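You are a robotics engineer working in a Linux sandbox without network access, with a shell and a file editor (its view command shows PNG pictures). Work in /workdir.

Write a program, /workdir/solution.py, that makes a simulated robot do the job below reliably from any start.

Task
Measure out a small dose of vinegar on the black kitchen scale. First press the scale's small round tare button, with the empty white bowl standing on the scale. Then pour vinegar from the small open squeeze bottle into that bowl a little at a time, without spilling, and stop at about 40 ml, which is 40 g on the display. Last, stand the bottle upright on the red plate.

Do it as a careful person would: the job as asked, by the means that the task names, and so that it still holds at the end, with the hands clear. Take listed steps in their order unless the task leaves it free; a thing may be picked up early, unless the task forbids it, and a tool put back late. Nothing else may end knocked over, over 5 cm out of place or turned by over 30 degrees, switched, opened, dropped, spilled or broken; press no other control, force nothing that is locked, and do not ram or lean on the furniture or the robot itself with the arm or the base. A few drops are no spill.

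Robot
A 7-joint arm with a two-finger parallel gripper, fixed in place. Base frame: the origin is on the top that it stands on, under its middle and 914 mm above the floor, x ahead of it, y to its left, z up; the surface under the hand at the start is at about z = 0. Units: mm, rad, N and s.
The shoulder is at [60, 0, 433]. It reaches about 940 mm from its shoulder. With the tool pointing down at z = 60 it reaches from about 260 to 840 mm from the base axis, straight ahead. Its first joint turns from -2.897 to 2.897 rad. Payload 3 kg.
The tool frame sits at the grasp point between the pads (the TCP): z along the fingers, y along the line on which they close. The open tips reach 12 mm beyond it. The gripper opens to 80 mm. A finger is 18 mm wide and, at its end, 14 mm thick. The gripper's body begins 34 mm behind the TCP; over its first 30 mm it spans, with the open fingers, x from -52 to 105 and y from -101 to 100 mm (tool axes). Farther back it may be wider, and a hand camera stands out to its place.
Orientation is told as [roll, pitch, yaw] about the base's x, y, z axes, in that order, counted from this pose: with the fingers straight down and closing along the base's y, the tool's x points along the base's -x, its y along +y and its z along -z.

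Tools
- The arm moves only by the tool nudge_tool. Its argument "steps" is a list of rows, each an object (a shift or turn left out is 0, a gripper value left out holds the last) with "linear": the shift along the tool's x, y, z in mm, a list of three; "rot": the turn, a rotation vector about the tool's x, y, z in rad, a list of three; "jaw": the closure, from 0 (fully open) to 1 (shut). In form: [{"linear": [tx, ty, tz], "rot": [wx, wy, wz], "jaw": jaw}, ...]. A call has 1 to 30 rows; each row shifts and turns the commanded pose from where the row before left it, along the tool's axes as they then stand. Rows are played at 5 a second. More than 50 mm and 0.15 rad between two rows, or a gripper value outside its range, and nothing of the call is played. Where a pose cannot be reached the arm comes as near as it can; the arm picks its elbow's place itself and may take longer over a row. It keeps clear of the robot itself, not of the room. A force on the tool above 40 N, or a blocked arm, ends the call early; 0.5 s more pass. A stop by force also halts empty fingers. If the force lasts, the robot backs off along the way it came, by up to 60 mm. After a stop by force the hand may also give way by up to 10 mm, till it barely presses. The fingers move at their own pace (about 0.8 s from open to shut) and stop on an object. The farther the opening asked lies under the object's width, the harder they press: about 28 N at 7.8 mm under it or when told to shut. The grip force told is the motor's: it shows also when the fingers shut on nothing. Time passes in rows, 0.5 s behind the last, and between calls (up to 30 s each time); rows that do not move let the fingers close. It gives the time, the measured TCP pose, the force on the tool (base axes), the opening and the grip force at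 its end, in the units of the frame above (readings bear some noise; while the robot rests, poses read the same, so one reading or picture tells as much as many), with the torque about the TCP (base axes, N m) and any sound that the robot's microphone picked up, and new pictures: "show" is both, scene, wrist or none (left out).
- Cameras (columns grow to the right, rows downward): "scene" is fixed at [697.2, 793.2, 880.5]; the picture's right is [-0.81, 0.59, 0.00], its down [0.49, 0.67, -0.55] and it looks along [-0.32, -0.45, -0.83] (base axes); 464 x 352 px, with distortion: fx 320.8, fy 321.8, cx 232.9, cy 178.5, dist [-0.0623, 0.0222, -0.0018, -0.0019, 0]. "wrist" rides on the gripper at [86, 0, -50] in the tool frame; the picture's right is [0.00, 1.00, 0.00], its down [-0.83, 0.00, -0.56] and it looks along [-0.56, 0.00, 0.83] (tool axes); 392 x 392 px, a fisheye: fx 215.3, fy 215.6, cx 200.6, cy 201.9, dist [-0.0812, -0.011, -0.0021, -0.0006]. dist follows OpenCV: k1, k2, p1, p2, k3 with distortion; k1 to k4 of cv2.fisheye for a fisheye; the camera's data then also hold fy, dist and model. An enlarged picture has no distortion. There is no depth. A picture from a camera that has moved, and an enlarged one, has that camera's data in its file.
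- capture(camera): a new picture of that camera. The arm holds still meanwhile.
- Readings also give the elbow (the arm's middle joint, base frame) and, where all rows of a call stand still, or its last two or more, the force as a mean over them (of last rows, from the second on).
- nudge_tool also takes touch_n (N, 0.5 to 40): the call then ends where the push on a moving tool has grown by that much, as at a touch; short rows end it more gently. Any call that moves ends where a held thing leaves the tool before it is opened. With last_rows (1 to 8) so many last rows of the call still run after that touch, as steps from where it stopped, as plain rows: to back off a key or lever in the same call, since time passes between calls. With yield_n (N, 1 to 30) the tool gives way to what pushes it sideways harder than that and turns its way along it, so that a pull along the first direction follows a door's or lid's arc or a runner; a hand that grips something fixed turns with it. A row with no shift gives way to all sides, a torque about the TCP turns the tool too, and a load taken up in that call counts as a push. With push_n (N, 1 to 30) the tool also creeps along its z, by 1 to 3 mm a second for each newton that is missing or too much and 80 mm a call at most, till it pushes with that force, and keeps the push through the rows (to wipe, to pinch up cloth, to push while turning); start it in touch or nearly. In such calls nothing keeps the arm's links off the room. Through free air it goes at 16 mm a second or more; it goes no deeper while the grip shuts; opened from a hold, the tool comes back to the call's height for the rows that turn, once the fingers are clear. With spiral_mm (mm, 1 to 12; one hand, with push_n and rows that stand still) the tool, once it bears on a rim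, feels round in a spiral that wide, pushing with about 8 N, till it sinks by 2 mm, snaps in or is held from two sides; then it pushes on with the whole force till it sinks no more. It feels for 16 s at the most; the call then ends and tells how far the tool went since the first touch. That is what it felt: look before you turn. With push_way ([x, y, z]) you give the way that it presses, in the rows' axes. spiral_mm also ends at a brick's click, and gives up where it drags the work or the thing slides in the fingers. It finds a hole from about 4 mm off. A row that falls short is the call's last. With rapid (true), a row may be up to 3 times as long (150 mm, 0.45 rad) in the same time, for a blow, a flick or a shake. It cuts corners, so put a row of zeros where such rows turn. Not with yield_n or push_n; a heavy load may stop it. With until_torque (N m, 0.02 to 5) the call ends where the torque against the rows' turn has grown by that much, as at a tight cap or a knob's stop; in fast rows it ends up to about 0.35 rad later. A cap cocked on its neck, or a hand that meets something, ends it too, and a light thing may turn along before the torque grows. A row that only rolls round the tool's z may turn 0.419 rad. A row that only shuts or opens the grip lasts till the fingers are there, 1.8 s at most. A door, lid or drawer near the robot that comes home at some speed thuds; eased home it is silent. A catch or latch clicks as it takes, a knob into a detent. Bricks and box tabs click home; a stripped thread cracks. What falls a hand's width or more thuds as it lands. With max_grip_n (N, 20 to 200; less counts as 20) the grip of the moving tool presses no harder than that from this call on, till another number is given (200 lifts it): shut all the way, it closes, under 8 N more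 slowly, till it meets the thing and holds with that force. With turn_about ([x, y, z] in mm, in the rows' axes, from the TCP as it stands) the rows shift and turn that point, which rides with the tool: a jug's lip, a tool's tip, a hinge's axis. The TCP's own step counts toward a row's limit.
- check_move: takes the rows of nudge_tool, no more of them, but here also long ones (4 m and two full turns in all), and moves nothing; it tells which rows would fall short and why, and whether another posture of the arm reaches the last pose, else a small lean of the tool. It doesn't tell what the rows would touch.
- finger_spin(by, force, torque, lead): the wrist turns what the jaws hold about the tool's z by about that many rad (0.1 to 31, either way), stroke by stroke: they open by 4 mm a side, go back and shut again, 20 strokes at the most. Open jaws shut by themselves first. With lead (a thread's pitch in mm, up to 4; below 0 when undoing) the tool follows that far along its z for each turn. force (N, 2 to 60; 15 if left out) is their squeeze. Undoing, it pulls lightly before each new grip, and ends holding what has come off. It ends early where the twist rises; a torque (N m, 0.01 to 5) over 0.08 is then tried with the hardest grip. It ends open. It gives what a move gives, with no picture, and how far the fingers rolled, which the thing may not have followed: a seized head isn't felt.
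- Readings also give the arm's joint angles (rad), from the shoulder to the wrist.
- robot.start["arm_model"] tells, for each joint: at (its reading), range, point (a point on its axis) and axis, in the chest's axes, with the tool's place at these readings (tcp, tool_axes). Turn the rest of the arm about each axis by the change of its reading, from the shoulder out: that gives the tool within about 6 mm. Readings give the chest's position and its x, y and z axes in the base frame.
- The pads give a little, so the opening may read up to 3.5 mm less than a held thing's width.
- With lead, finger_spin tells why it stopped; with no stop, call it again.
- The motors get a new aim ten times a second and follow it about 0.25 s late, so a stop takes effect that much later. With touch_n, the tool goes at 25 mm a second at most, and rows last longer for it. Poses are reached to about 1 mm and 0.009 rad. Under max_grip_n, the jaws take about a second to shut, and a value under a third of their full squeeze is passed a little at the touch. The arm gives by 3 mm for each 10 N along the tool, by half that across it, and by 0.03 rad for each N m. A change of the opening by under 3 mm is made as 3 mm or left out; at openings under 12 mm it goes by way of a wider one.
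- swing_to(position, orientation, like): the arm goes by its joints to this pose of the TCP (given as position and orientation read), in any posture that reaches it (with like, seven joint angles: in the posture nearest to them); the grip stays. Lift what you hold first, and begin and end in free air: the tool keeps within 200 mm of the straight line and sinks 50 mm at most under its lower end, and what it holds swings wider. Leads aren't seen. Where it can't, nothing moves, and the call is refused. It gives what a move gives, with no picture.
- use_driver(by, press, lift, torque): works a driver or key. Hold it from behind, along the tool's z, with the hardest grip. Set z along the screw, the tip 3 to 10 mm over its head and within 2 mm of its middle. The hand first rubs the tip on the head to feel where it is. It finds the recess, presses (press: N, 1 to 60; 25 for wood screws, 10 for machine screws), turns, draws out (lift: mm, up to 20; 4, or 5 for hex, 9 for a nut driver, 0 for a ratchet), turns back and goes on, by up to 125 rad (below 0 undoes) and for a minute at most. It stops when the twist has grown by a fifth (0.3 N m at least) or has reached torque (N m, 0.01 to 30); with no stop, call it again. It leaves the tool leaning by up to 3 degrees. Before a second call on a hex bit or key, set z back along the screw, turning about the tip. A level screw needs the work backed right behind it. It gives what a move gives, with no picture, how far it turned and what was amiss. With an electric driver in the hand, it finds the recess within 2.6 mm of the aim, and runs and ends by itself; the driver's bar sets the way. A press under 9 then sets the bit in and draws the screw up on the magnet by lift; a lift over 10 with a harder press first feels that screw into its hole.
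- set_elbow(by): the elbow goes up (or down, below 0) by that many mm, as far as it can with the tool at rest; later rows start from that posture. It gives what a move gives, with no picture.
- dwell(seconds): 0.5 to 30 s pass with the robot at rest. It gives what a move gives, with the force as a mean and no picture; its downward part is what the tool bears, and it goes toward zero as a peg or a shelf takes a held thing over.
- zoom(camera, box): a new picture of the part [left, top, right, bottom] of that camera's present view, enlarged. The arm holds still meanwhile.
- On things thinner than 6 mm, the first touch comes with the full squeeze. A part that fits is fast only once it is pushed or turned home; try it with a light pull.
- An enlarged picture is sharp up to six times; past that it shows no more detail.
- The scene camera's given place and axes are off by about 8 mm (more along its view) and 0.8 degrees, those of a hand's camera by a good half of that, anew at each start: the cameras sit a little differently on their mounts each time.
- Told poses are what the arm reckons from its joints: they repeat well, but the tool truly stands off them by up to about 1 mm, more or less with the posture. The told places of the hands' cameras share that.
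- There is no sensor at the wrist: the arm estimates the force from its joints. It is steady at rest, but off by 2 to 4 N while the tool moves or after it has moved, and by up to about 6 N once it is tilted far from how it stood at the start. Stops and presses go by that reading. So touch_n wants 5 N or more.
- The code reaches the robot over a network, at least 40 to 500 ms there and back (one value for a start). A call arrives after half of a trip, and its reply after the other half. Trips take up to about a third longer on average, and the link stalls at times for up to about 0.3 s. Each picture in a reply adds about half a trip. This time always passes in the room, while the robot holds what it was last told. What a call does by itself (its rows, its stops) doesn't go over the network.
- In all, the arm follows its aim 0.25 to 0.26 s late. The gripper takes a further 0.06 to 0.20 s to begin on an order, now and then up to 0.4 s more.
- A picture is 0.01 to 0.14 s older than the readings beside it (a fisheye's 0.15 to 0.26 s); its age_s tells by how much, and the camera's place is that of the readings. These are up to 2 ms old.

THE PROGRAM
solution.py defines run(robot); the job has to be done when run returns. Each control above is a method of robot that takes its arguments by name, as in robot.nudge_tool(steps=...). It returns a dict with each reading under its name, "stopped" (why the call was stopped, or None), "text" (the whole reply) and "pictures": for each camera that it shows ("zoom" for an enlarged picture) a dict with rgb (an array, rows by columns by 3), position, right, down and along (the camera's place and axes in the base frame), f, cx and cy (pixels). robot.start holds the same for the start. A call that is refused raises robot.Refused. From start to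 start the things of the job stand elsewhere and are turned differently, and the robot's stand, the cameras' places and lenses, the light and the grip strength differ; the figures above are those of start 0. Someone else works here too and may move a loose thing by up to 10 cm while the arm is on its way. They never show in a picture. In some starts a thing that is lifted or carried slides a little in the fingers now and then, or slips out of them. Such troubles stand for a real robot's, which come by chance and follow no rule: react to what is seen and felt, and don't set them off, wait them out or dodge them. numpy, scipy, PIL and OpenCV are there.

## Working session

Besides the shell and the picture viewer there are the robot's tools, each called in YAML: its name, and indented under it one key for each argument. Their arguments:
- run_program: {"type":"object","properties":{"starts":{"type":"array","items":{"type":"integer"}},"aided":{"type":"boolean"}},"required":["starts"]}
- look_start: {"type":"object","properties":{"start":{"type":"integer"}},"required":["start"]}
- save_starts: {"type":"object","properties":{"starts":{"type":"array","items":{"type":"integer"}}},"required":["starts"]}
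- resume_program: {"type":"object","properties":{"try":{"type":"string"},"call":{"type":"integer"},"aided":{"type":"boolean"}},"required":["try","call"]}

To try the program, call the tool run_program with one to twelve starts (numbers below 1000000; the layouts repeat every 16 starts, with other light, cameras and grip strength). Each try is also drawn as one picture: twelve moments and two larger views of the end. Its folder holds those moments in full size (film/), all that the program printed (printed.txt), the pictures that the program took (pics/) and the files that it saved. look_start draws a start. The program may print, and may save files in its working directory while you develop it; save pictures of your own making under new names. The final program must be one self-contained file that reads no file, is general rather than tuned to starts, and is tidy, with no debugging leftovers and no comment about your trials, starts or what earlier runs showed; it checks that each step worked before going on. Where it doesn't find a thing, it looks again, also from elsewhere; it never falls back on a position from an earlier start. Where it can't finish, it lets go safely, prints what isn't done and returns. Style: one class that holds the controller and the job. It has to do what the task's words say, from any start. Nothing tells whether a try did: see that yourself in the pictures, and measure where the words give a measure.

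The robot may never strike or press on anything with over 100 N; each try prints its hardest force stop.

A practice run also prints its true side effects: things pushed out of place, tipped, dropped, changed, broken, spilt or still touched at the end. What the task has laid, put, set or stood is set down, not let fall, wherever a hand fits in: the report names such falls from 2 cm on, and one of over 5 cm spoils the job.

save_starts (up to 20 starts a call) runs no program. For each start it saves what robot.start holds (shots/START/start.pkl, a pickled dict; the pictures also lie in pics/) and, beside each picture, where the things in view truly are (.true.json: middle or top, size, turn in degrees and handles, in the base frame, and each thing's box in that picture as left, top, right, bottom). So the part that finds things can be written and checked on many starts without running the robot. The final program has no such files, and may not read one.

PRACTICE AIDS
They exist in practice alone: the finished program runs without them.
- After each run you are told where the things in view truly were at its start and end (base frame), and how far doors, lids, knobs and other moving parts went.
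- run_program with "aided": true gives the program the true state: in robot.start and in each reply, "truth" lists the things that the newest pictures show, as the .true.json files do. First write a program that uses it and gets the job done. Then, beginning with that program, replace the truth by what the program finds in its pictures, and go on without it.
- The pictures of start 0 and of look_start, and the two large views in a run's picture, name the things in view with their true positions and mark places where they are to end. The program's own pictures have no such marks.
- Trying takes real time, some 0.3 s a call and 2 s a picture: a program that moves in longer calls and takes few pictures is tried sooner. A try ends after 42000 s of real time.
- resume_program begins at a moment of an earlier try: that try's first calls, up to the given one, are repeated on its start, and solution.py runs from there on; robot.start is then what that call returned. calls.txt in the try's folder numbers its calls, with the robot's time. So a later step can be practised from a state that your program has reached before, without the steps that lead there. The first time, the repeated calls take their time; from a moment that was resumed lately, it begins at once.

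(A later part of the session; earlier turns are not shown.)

View /workdir/view/a.png

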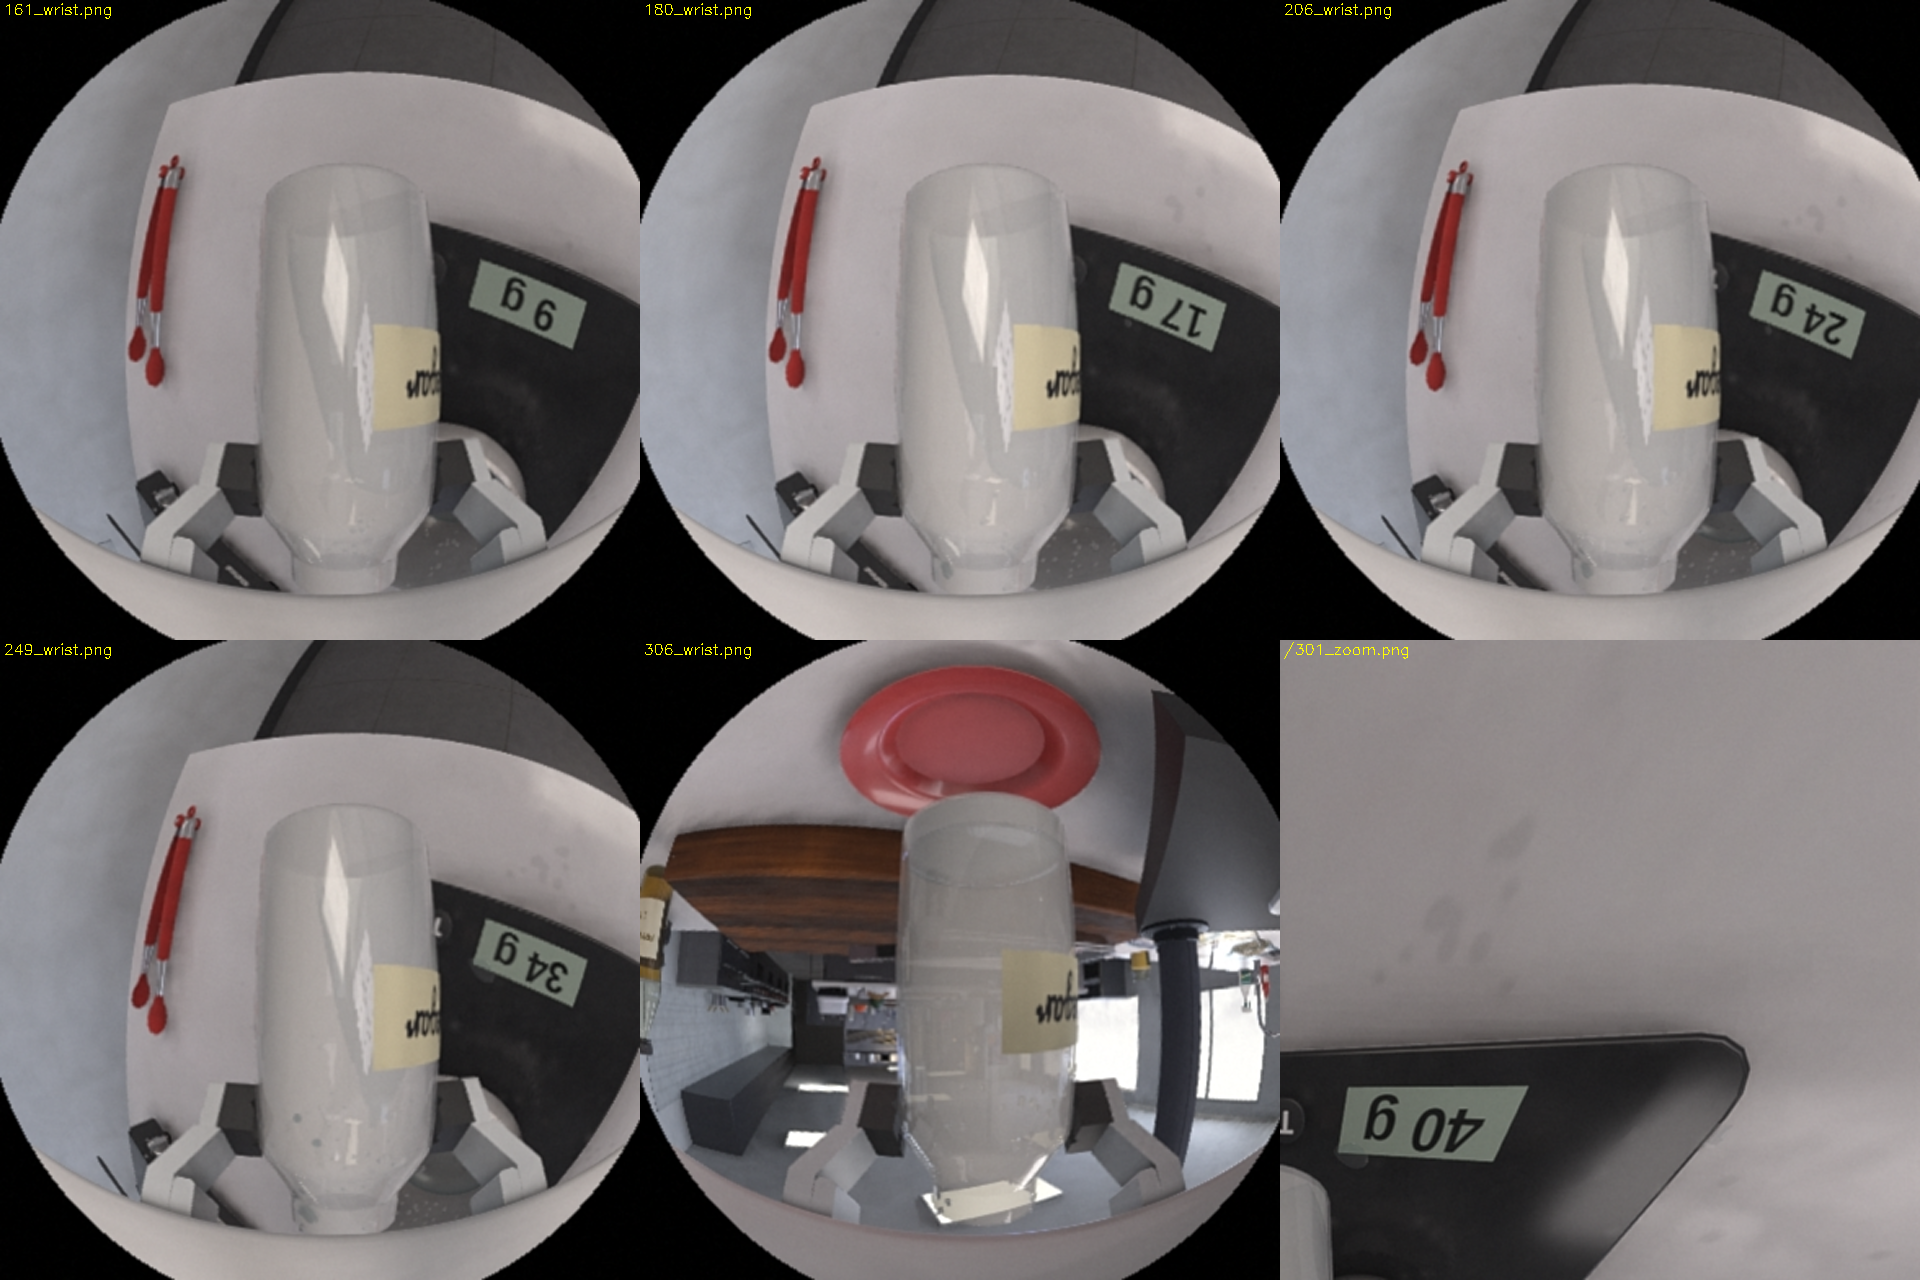

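View /workdir/runs/010_start4/film.png

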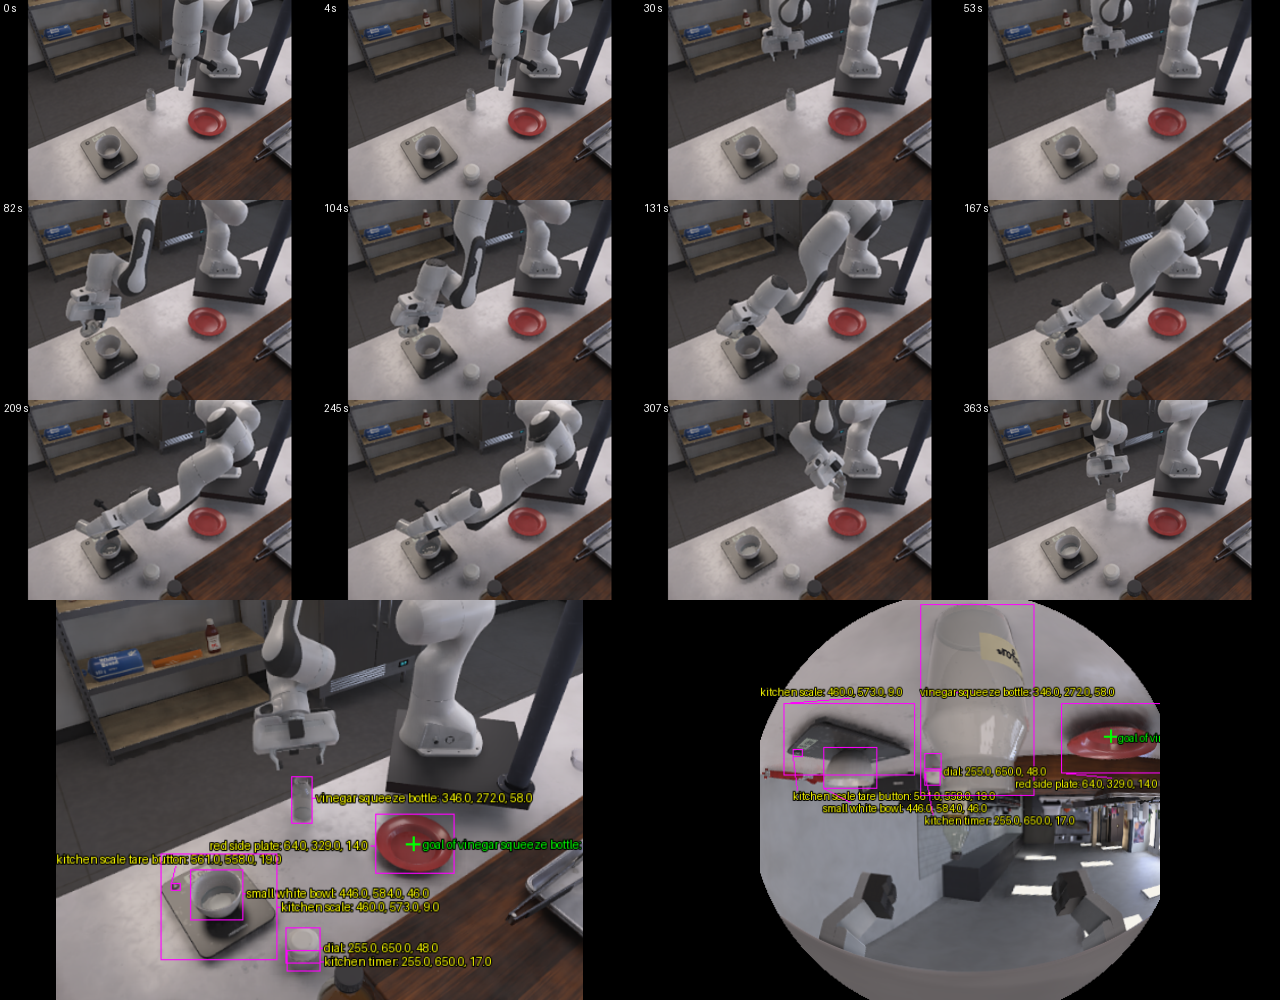

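```bash
cd /workdir && wc solution.py && cat -n solution.py | sed -n 1,420p
```

```text
  843  4621 40611 solution.py
     1	"""Tare the kitchen scale, pour 40 g of vinegar into its bowl, stand the bottle on the red plate.
     2	
     3	Things are found by projecting their outlines into the pictures and looking for matching edges.
     4	Lengths are in mm and angles in degrees; a thing's place is the point on the counter under it.
     5	"""
     6	import itertools
     7	import re
     8	from types import SimpleNamespace
     9	
    10	import cv2
    11	import numpy as np
    12	from scipy.optimize import least_squares
    13	from scipy.spatial.transform import Rotation
    14	
    15	AHEAD, LEFT, UP = np.eye(3)
    16	FINGERS_DOWN = np.diag([-1.0, 1.0, -1.0])
    17	SHOULDER = np.array([60.0, 0.0, 0.0])
    18	CAMERA_AT, CAMERA_AXIS = np.array([86.0, 0.0, -50.0]), np.array([-0.56, 0.0, 0.83])
    19	
    20	BOTTLE_HEIGHTS, BOTTLE_RADII = [0.0, 86.0, 103.0, 116.5], [25.0, 25.0, 16.5, 16.5]
    21	BOWL_RADIUS, BOWL_TOP = 50.0, 75.0
    22	PLATE_RADIUS, PLATE_RIM, PLATE_FLOOR = 90.0, 28.0, 5.0
    23	SCALE_SIZE, SCALE_TOP, DISPLAY_SIZE = (170.0, 220.0), 18.0, (60.0, 24.0)
    24	# Offsets from the middle of the display, x along its text and y towards the bowl.
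    25	TO_BODY, TO_BOWL, TO_BUTTON = np.array([[0.0, 88.0, 0.0], [0.0, 106.0, 0.0], [55.0, 2.0, 21.0]])
    26	
    27	DOSE, PORTION, DOSE_TOLERANCE = 40, 10, 3
    28	# A grip is the hand's pitch and the TCP's place (ahead, left, up) from the upright bottle's foot.
    29	GRIP = np.array([48.0, -5.0, 0.0, 83.0])
    30	GRIP_HEADINGS = (70, 85, 55, 100, 115, 40, -70, -100)
    31	# Hand postures (heading from the display's text, pitch, spin) that reach the button past the bowl.
    32	PRESS_POSTURES = ((-50, 29, 188), (42, 50, 123))
    33	# Headings, from the display's text, of the pour and of the hand: the display stays in view.
    34	POUR_HEADING, POUR_HAND_HEADING = 115, 78
    35	DRY_TILT, FULL_TILT = 42.0, 114.0
    36	CRUISE_HEIGHT = 200.0
    37	
    38	# The display's typeface: 10 rows of 7 ink levels for each character.
    39	GLYPHS = {
    40	    "0": "0489840398589369302978910198991019999101998910198693039639858930489840",
    41	    "1": "0389600698960073496000049600004960000496000049600004960044697448999998",
    42	    "2": "0589851598589568202980000397000289300399400498200398100089755558999998",
    43	    "3": "0589850597589557103970000495004895100478830000298781019869857961589861",
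    44	    "4": "0004970001998000678800292870076087049108708755984899999800008700000870",
    45	    "5": "4999994596444269200006945520799899345204980000199661029869758951689840",
    46	    "6": "0278850199579459401427912310897998389514978910199693019829857960389861",
    47	    "7": "8999999566669900004940002970000792000397000079300019810003970000496000",
    48	    "8": "1589851597379579302975940495169896149746948910198891019969646961589851",
    49	    "9": "0589830598589289103969900298893049839988980244297341039559758921689720",
    50	    "g": "1698478596269989101999910089891019969515982899588012119859625951589851",
    51	}
    52	
    53	
    54	DBG = []; POURS = []
    55	# Geometry
    56	
    57	def heading(angle):
    58	    angle = np.radians(angle)
    59	    return np.stack([np.cos(angle), np.sin(angle), np.zeros_like(angle)], -1)
    60	
    61	
    62	def turn(vector):
    63	    return Rotation.from_rotvec(np.radians(vector)).as_matrix()
    64	
    65	
    66	def bearing(point):
    67	    x, y = (point - SHOULDER)[:2]
    68	    return np.degrees(np.arctan2(y, x))
    69	
    70	
    71	def apart(points, place):
    72	    return np.linalg.norm((points - place)[..., :2], axis=-1)
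    73	
    74	
    75	def hand_axes(direction, pitch, spin=0.0):
    76	    """Tool axes with the fingers pitched from straight down towards a heading."""
    77	    return turn(direction * UP) @ turn(-pitch * LEFT) @ turn(spin * UP) @ FINGERS_DOWN
    78	
    79	
    80	def pose_numbers(position, axes):
    81	    """Position, roll, pitch and yaw, the yaw unwrapped to lie within the last joint's range."""
    82	    roll, pitch, yaw = Rotation.from_matrix(axes @ FINGERS_DOWN).as_euler("xyz", degrees=True)
    83	    lowest = bearing(position) - 135
    84	    return np.r_[position, roll, pitch, lowest + (yaw - lowest) % 360]
    85	
    86	
    87	def rows_through(poses, stride, swing):
    88	    """Rows for nudge_tool that run through the poses, easing in and out of the whole path."""
    89	    knots = np.array([pose_numbers(*pose) for pose in poses])
    90	    legs = np.diff(knots, axis=0)
    91	    efforts = np.maximum(np.linalg.norm(legs[:, :3], axis=1) / stride, abs(legs[:, 3:]).sum(1) / swing)
    92	    marks = np.r_[0, np.cumsum(efforts + 1e-6)]
    93	    progress = (1 - np.cos(np.linspace(0, np.pi, int(marks[-1] * np.pi / 2) + 2))) / 2 * marks[-1]
    94	    path = np.array([np.interp(progress, marks, column) for column in knots.T]).T
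    95	    axes = Rotation.from_euler("xyz", path[:, 3:], degrees=True) * Rotation.from_matrix(FINGERS_DOWN)
    96	    shifts = axes[:-1].inv().apply(np.diff(path[:, :3], axis=0))
    97	    turns = (axes[:-1].inv() * axes[1:]).as_rotvec()
    98	    return [{"linear": shift.tolist(), "rot": rot.tolist()} for shift, rot in zip(shifts, turns)]
    99	
   100	
   101	def block(*spans):
   102	    return np.array(list(itertools.product(*(np.linspace(a, b, 2 + int(abs(b - a) / 6)) for a, b in spans))))
   103	
   104	
   105	def hand_points(gap):
   106	    """Points that fill the gripper's body, camera and fingers, in tool axes."""
   107	    fingers = [block((-9, 9), (side * gap / 2, side * (gap / 2 + 14)), (-36, 12)) for side in (1, -1)]
   108	    return np.vstack([block((-21, 21), (-101, 101), (-60, -36)), block((-32, 32), (-101, 101), (-105, -60)),
   109	                      block((-52, -21), (-22, 22), (-95, -42)), block((70, 102), (-14, 14), (-68, -34)), *fingers])
   110	
   111	
   112	def grip_pose(foot, direction, grip, tipping=np.eye(3)):
   113	    """The hand's pose when it holds the bottle with its foot at this point."""
   114	    return foot + tipping @ turn(direction * UP) @ grip[1:], tipping @ hand_axes(direction, grip[0])
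   115	
   116	
   117	def press_pose(button, axes):
   118	    """The open hand's pose when its lowest fingertip rests on the button."""
   119	    corners = np.array(list(itertools.product((-9, 9), (-54, -40, 40, 54), [12]))) @ axes.T
   120	    lowest = corners[:, 2].min()
   121	    tip = np.average(corners, axis=0, weights=np.exp((lowest - corners[:, 2]) / 1.5))
   122	    return button - [tip[0], tip[1], lowest], axes
   123	
   124	
   125	def pour_pose(bowl, yaw, tilt, grip):
   126	    """The hand's pose with the bottle's lip over the bowl, as low as the bowl and scale allow."""
   127	    way = heading(yaw + POUR_HEADING)
   128	    tipping = turn(tilt * np.cross(UP, way))
   129	    foot = bowl - 12 * way - tipping @ (BOTTLE_RADII[-1] * way + BOTTLE_HEIGHTS[-1] * UP)
   130	    position, axes = grip_pose(foot, yaw + POUR_HAND_HEADING, grip, tipping)
   131	    wall = np.vstack([ring(np.interp(z, BOTTLE_HEIGHTS, BOTTLE_RADII), z)[0]
   132	                      for z in np.linspace(0, BOTTLE_HEIGHTS[-1], 30)])
   133	    points = np.vstack([wall @ tipping.T + foot, hand_points(50) @ axes.T + position])
   134	    margin = np.interp(tilt, (45, 70), (26, 14))
   135	    outside = np.maximum(apart(points, bowl) - BOWL_RADIUS, 0)
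   136	    floor = np.where(outside < margin, BOWL_TOP + np.sqrt(np.maximum(margin ** 2 - outside ** 2, 0)),
   137	                     np.maximum(BOWL_TOP - 2 * (outside - margin), SCALE_TOP + margin))
   138	    return position + (floor - points[:, 2]).max() * UP, axes
   139	
   140	
   141	# Pictures
   142	
   143	def make_view(picture, tool_axes=np.eye(3), mount=np.zeros(6)):
   144	    """A picture with its camera's model; mount is the camera's shift and twist in tool axes."""
   145	    axes = np.array([picture["right"], picture["down"], picture["along"]], float)
   146	    return SimpleNamespace(
   147	        picture=picture, rgb=picture["rgb"], fields={},
   148	        eye=picture["position"] + tool_axes @ mount[:3], axes=axes @ turn(tool_axes @ mount[3:]).T,
   149	        focal=np.array([picture["f"], picture.get("fy", picture["f"])]),
   150	        centre=np.array([picture["cx"], picture["cy"]]))
   151	
   152	
   153	def project(view, points):
   154	    x, y, z = np.moveaxis((points - view.eye) @ view.axes.T, -1, 0)
   155	    lens = view.picture.get("dist")
   156	    if view.picture.get("model") == "fisheye":
   157	        off_axis = np.hypot(x, y) + 1e-9
   158	        angle = np.arctan2(off_axis, z)
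   159	        gain = angle * np.polyval([*lens[::-1], 1], angle ** 2) / off_axis
   160	        a, b, seen = x * gain, y * gain, angle < 1.05
   161	    else:
   162	        a, b, seen = x / np.maximum(z, 1), y / np.maximum(z, 1), z > 1
   163	        if lens is not None:
   164	            k1, k2, p1, p2, k3 = lens
   165	            r2 = a * a + b * b
   166	            gain, seen = np.polyval([k3, k2, k1, 1], r2), seen & (r2 < 1.5)
   167	            a, b = (a * gain + 2 * p1 * a * b + p2 * (r2 + 2 * a * a),
   168	                    b * gain + 2 * p2 * a * b + p1 * (r2 + 2 * b * b))
   169	    return np.where(seen[..., None], np.stack([a, b], -1) * view.focal + view.centre, -999.0)
   170	
   171	
   172	def in_view(view, points):
   173	    pixels = project(view, points)
   174	    return ((pixels > 0) & (pixels < view.rgb.shape[1::-1])).all(-1)
   175	
   176	
   177	def sample(image, pixels):
   178	    rows = pixels.astype(np.float32).reshape(-1, pixels.shape[-2], 2)
   179	    parts = [cv2.remap(image, rows[i:i + 30000], None, cv2.INTER_LINEAR) for i in range(0, len(rows), 30000)]
   180	    return np.concatenate(parts).reshape(pixels.shape[:-1] + image.shape[2:])
   181	
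   182	
   183	def edge_field(view, blur):
   184	    """The doubled angle of the edge at each pixel, as a vector that fades out in the grain."""
   185	    if blur not in view.fields:
   186	        image = cv2.GaussianBlur(np.sqrt(view.rgb.astype(np.float32)), (0, 0), 0.8 * blur)
   187	        gx, gy = (cv2.Sobel(image, cv2.CV_32F, *order) for order in ((1, 0), (0, 1)))
   188	        xx, yy, xy = (gx * gx).sum(2), (gy * gy).sum(2), (gx * gy).sum(2)
   189	        grain = 3 * np.percentile(xx + yy, 40) + 1e-3
   190	        strongest = cv2.dilate(xx + yy, np.ones((2 * blur + 1,) * 2, np.uint8))
   191	        field = np.dstack([xx - yy, 2 * xy]) / (strongest + grain)[..., None]
   192	        view.fields[blur] = cv2.GaussianBlur(field.astype(np.float32), (0, 0), 0.6 * blur)
   193	    return view.fields[blur]
   194	
   195	
   196	def edge_support(view, points, tangents, step):
   197	    """How well the picture's edges follow an outline, -1 to 1 a point; step is the slack in mm."""
   198	    slack = step * view.focal[0] / np.linalg.norm(points.reshape(-1, 3).mean(0) - view.eye)
   199	    pixels = project(view, points)
   200	    tx, ty = np.moveaxis(project(view, points + tangents) - pixels, -1, 0)
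   201	    cos2, sin2 = np.moveaxis(sample(edge_field(view, max(1, round(0.5 * slack))), pixels), -1, 0)
   202	    return ((ty * ty - tx * tx) * cos2 - 2 * tx * ty * sin2) / (tx * tx + ty * ty + 1e-9)
   203	
   204	
   205	def all_parts(support, cuts):
   206	    """A score that is high only if every part of an outline is supported."""
   207	    means = np.stack([part.mean(-1) for part in np.split(support, cuts, axis=-1)], -1)
   208	    return np.exp(np.log(np.clip(means, 0, 1) + 0.15).mean(-1)) - 0.15
   209	
   210	
   211	def ring(radius, height, angles=np.arange(0, 360, 11.25)):
   212	    return radius * heading(angles) + height * UP, heading(angles + 90)
   213	
   214	
   215	def rectangle(size, yaw, along=np.linspace(-0.4, 0.4, 8)):
   216	    """Points and tangents on the four sides of a rectangle that lies on the scale's top."""
   217	    sides = [(heading(yaw + 90 * k) * size[k % 2] / 2, heading(yaw + 90 * k + 90), size[1 - k % 2]) for k in range(4)]
   218	    return (np.vstack([middle + np.outer(along, way) * length for middle, way, length in sides]) + SCALE_TOP * UP,
   219	            np.vstack([np.tile(way, (len(along), 1)) for _, way, _ in sides]))
   220	
   221	
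   222	def bottle_outline(eyes):
   223	    """Outlines of the upright bottle seen from each eye: flank and shoulder twice, foot, mouth."""
   224	    facing = np.degrees(np.arctan2(eyes[:, 1:2], eyes[:, :1]))
   225	    heights = np.r_[np.linspace(6, 82, 10), 90, 94.5, 99, 106, 110, 114]
   226	    radii = np.interp(heights, BOTTLE_HEIGHTS, BOTTLE_RADII)
   227	    taper = radii - np.interp(heights + 1, BOTTLE_HEIGHTS, BOTTLE_RADII)
   228	    cosine = (radii - taper * (eyes[:, 2:] - heights)) / (apart(eyes, 0)[:, None] + 1e-6)
   229	    graze = np.degrees(np.arccos(np.clip(cosine, -1, 1)))
   230	    parts = [(out * radii[:, None] + heights[:, None] * UP, UP - out * taper[:, None])
   231	             for out in (heading(facing + graze), heading(facing - graze))]
   232	    parts.append(ring(BOTTLE_RADII[0] - 0.5, 0.7, facing + np.linspace(-68, 68, 8)))
   233	    parts.append(ring(BOTTLE_RADII[-1] - 0.3, BOTTLE_HEIGHTS[-1], facing + np.arange(0, 360, 26)))
   234	    return [np.concatenate(group, 1) for group in zip(*parts)]
   235	
   236	
   237	def paleness(view):
   238	    """1 where the picture is as light and colourless as the counter, 0 where it is dark or coloured."""
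   239	    least = cv2.GaussianBlur(view.rgb.min(2).astype(np.float32), (0, 0), 1)
   240	    return np.clip(least / np.percentile(least, 90) * 6 - 2, 0, 1).astype(np.float32)
   241	
   242	
   243	def bottle_score(view, feet, step):
   244	    points, tangents = bottle_outline(view.eye - feet)
   245	    shape = all_parts(edge_support(view, points + feet[:, None], tangents, step), [10, 16, 26, 32, 40])
   246	    inside = np.outer((10, 25, 70, 80, 90), UP)
   247	    return shape * sample(paleness(view), project(view, inside + feet[:, None])).mean(-1) ** 2
   248	
   249	
   250	def held_score(view, pose, grips, step):
   251	    """Scores of grips by the held bottle's outline, whose neck the gripper hides."""
   252	    position, axes = pose
   253	    frames = axes @ FINGERS_DOWN @ turn(grips[:, :1] * LEFT)
   254	    feet = position - np.einsum("nij,nj->ni", frames, grips[:, 1:])
   255	    outline = bottle_outline(np.einsum("ni,nij->nj", view.eye - feet, frames))
   256	    points, tangents = (part[:, np.r_[0:8, 16:24, 8:15, 24:31, 32:40]] @ frames.swapaxes(1, 2) for part in outline)
   257	    return all_parts(edge_support(view, points + feet[:, None], tangents, step), [8, 16, 23, 30])
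   258	
   259	
   260	def bowl_score(view, places, step):
   261	    points, tangents = ring(BOWL_RADIUS, BOWL_TOP)
   262	    return edge_support(view, points + places[:, None], tangents, step).mean(-1)
   263	
   264	
   265	def plate_score(view, places, step):
   266	    """Red just inside the rim and not just outside it."""
   267	    r, g, b = np.moveaxis(cv2.GaussianBlur(view.rgb.astype(np.float32), (0, 0), 0.7), -1, 0)
   268	    red = np.clip(5 * (r - 1.8 * g + 0.8 * b) / (r + 30) - 0.6, 0, 1)
   269	    band = 5 + step
   270	    inside, outside = (sample(red, project(view, ring(PLATE_RADIUS + d, PLATE_RIM)[0] + places[:, None])).mean(-1)
   271	                       for d in (-band, band))
   272	    return inside - outside
   273	
   274	
   275	def lattice(centre, reach, step):
   276	    ticks = (c + s * np.arange(-round(r / s), round(r / s) + 1)
   277	             for c, r, s in np.broadcast(centre, reach, step))
   278	    return np.stack(np.meshgrid(*ticks), -1).reshape(-1, len(centre))
   279	
   280	
   281	def best_fit(score, centre, reach, step):
   282	    """The best score and its place within reach of centre, found coarse to fine."""
   283	    for _ in range(2):
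   284	        trials = lattice(centre, reach, step)
   285	        scores = score(trials, step)
   286	        centre, reach, step = trials[scores.argmax()], np.minimum(reach, 1.5 * step), step / 4
   287	    return scores.max(), centre
   288	
   289	
   290	def fit_place(score, view, centre, reach, step):
   291	    DBG.append((score.__name__, view.picture, view.eye, view.axes, centre, reach, step))
   292	    return best_fit(lambda places, slack: score(view, places, slack), centre, (reach, reach, 0), step)
   293	
   294	
   295	def fit_rectangle(view, size, centre, yaw, reach, sweep, step):
   296	    """The best score, middle and yaw of a rectangle on the scale's top."""
   297	    points, tangents = rectangle(size, 0)
   298	    lever = np.radians(max(size) / 2)
   299	
   300	    def score(trials, slack):
   301	        frames = turn(-trials[:, 2:] / lever * UP)
   302	        places = trials[:, None] * [1, 1, 0]
   303	        return all_parts(edge_support(view, points @ frames + places, tangents @ frames, slack), 4)
   304	
   305	    best, (x, y, arc) = best_fit(score, (*centre[:2], yaw * lever), (reach, reach, sweep * lever), step)
   306	    return best, np.array([x, y, 0.0]), arc / lever
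   307	
   308	
   309	def likely_places(score, view, count, least):
   310	    """The best separate places within the arm's reach, best first."""
   311	    places = lattice(SHOULDER, (900, 900, 0), 4)
   312	    places = places[(abs(apart(places, SHOULDER) - 580) < 320) & (places[:, 0] > -100)]
   313	    places = places[in_view(view, places + 40 * UP)]
   314	    scores = np.concatenate([score(view, part, 4) for part in np.array_split(places, 12)])
   315	    for _ in range(count):
   316	        if scores.max() < least:
   317	            return
   318	        place = places[scores.argmax()]
   319	        scores[apart(places, place) < 45] = 0
   320	        yield place
   321	
   322	
   323	def scales_in(view):
   324	    """Guesses (score, bowl, yaw give or take half a turn) of a bowl that stands on the scale."""
   325	    guesses = []
   326	    for bowl in likely_places(bowl_score, view, 8, 0.25):
   327	        body, _, yaw = fit_rectangle(view, SCALE_SIZE, bowl, 90, 42, 90, 6)
   328	        guesses.append((body * bowl_score(view, bowl[None], 4)[0], bowl, yaw))
   329	    return sorted((guess for guess in guesses if guess[0] > 0.12), key=lambda guess: -guess[0])
   330	
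   331	
   332	def grey(view):
   333	    return view.rgb.astype(np.float32).mean(2)
   334	
   335	
   336	def display_edges(view, middle, yaw):
   337	    """Pixels of three points on each side of the display, refined to the drop in brightness."""
   338	    points, tangents = rectangle(DISPLAY_SIZE, yaw, np.array([-0.3, 0, 0.3]))
   339	    outward = np.cross(tangents, UP)
   340	    across, along = np.linspace(-1.5, 1.5, 61), np.linspace(-2.5, 2.5, 11)
   341	    patches = (middle + points[:, None, None] + outward[:, None, None] * across[:, None]
   342	               + tangents[:, None, None] * along[:, None, None])
   343	    profiles = sample(grey(view), project(view, patches)).mean(1)
   344	    drop = np.maximum(-np.gradient(profiles, axis=1), 0) ** 4 + 1e-9
   345	    return project(view, middle + points + outward * (drop @ across / drop.sum(1))[:, None])
   346	
   347	
   348	def read_display(view, middle, yaw):
   349	    """The grams shown, or None unless the whole centred text is legible."""
   350	    x, y = np.arange(-28.5, 28.6, 0.25), np.arange(11.25, -11.3, -0.25)
   351	    points = middle + SCALE_TOP * UP + x[None, :, None] * heading(yaw) + y[:, None, None] * heading(yaw + 90)
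   352	    face = cv2.GaussianBlur(sample(grey(view), project(view, points)), (0, 0), 1)
   353	    ink = cv2.morphologyEx(face, cv2.MORPH_BLACKHAT, np.ones((25, 25), np.uint8))
   354	    ink /= np.percentile(ink, 96) + 1e-6
   355	    blobs = cv2.connectedComponentsWithStats((ink > 0.55).astype(np.uint8))[2][1:, :4].tolist()
   356	    blobs = sorted(blob for blob in blobs if blob[2] > 15 and blob[3] > 40)
   357	    text = ""
   358	    for left, top, width, height in blobs:
   359	        for cell in np.array_split(ink[top:top + height, left:left + width], max(1, round(width / 45)), axis=1):
   360	            levels = cv2.resize(cell, (7, 10), interpolation=cv2.INTER_AREA).ravel()
   361	            match, character = max((np.corrcoef(levels, [int(level) for level in glyph])[0, 1], character)
   362	                                   for character, glyph in GLYPHS.items())
   363	            text += character if match > 0.85 else "?"
   364	    if re.fullmatch(r"\d+g", text) and abs(blobs[0][0] + blobs[-1][0] + blobs[-1][2] - len(x)) < 20:
   365	        return int(text[:-1])
   366	    print("DBG unreadable", text, blobs)
   367	    return None
   368	
   369	
   370	class VinegarDoser:
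   371	    """Drives the arm through the job. A step that goes wrong raises RuntimeError and is tried anew."""
   372	
   373	    def __init__(self, robot):
   374	        self.robot = robot
   375	        self.take(robot.start)
   376	        self.aim = self.pose
   377	        self.mount = np.zeros(6)
   378	        self.first_pose = self.pose
   379	        self.first_views = {camera: self.look(camera) for camera in ("scene", "wrist")}
   380	        self.display = self.yaw = self.bowl = self.bottle = self.plate = None
   381	        self.grip = self.picked_from = self.grams = None
   382	        self.tilt = 0.0
   383	
   384	    def run(self):
   385	        steps = [("tare the scale", self.tare), (f"pour {DOSE} g of vinegar", self.pour),
   386	                 ("stand the bottle on the plate", self.stand_on_plate)]
   387	        for index, (_, step) in enumerate(steps):
   388	            if not self.attempt(step, 4):
   389	                self.attempt(self.put_back, 2)
   390	                print("Not done:", "; ".join(name for name, _ in steps[index:]))
   391	                return
   392	        if abs(self.grams - DOSE) > DOSE_TOLERANCE:
   393	            print(f"Not done: the dose is {self.grams} g instead of {DOSE} g")
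   394	        else:
   395	            print(f"Done: {self.grams} g are in the bowl and the bottle stands on the plate.")
   396	
   397	    def attempt(self, step, tries):
   398	        for _ in range(tries):
   399	            try:
   400	                step()
   401	                return True
   402	            except (RuntimeError, self.robot.Refused) as trouble:
   403	                print("Trouble:", trouble)
   404	                self.recover()
   405	        return False
   406	
   407	    def recover(self):
   408	        """Stops any flow and lifts the hand clear."""
   409	        try:
   410	            if self.holding() and self.tilt:
   411	                self.tilt_to(0)
   412	            if not self.holding():
   413	                self.grip, self.tilt = None, 0.0
   414	                self.release()
   415	        except (RuntimeError, self.robot.Refused) as trouble:
   416	            print("Trouble:", trouble)
   417	
   418	    # Moving
   419	
   420	    def take(self, reply):
```

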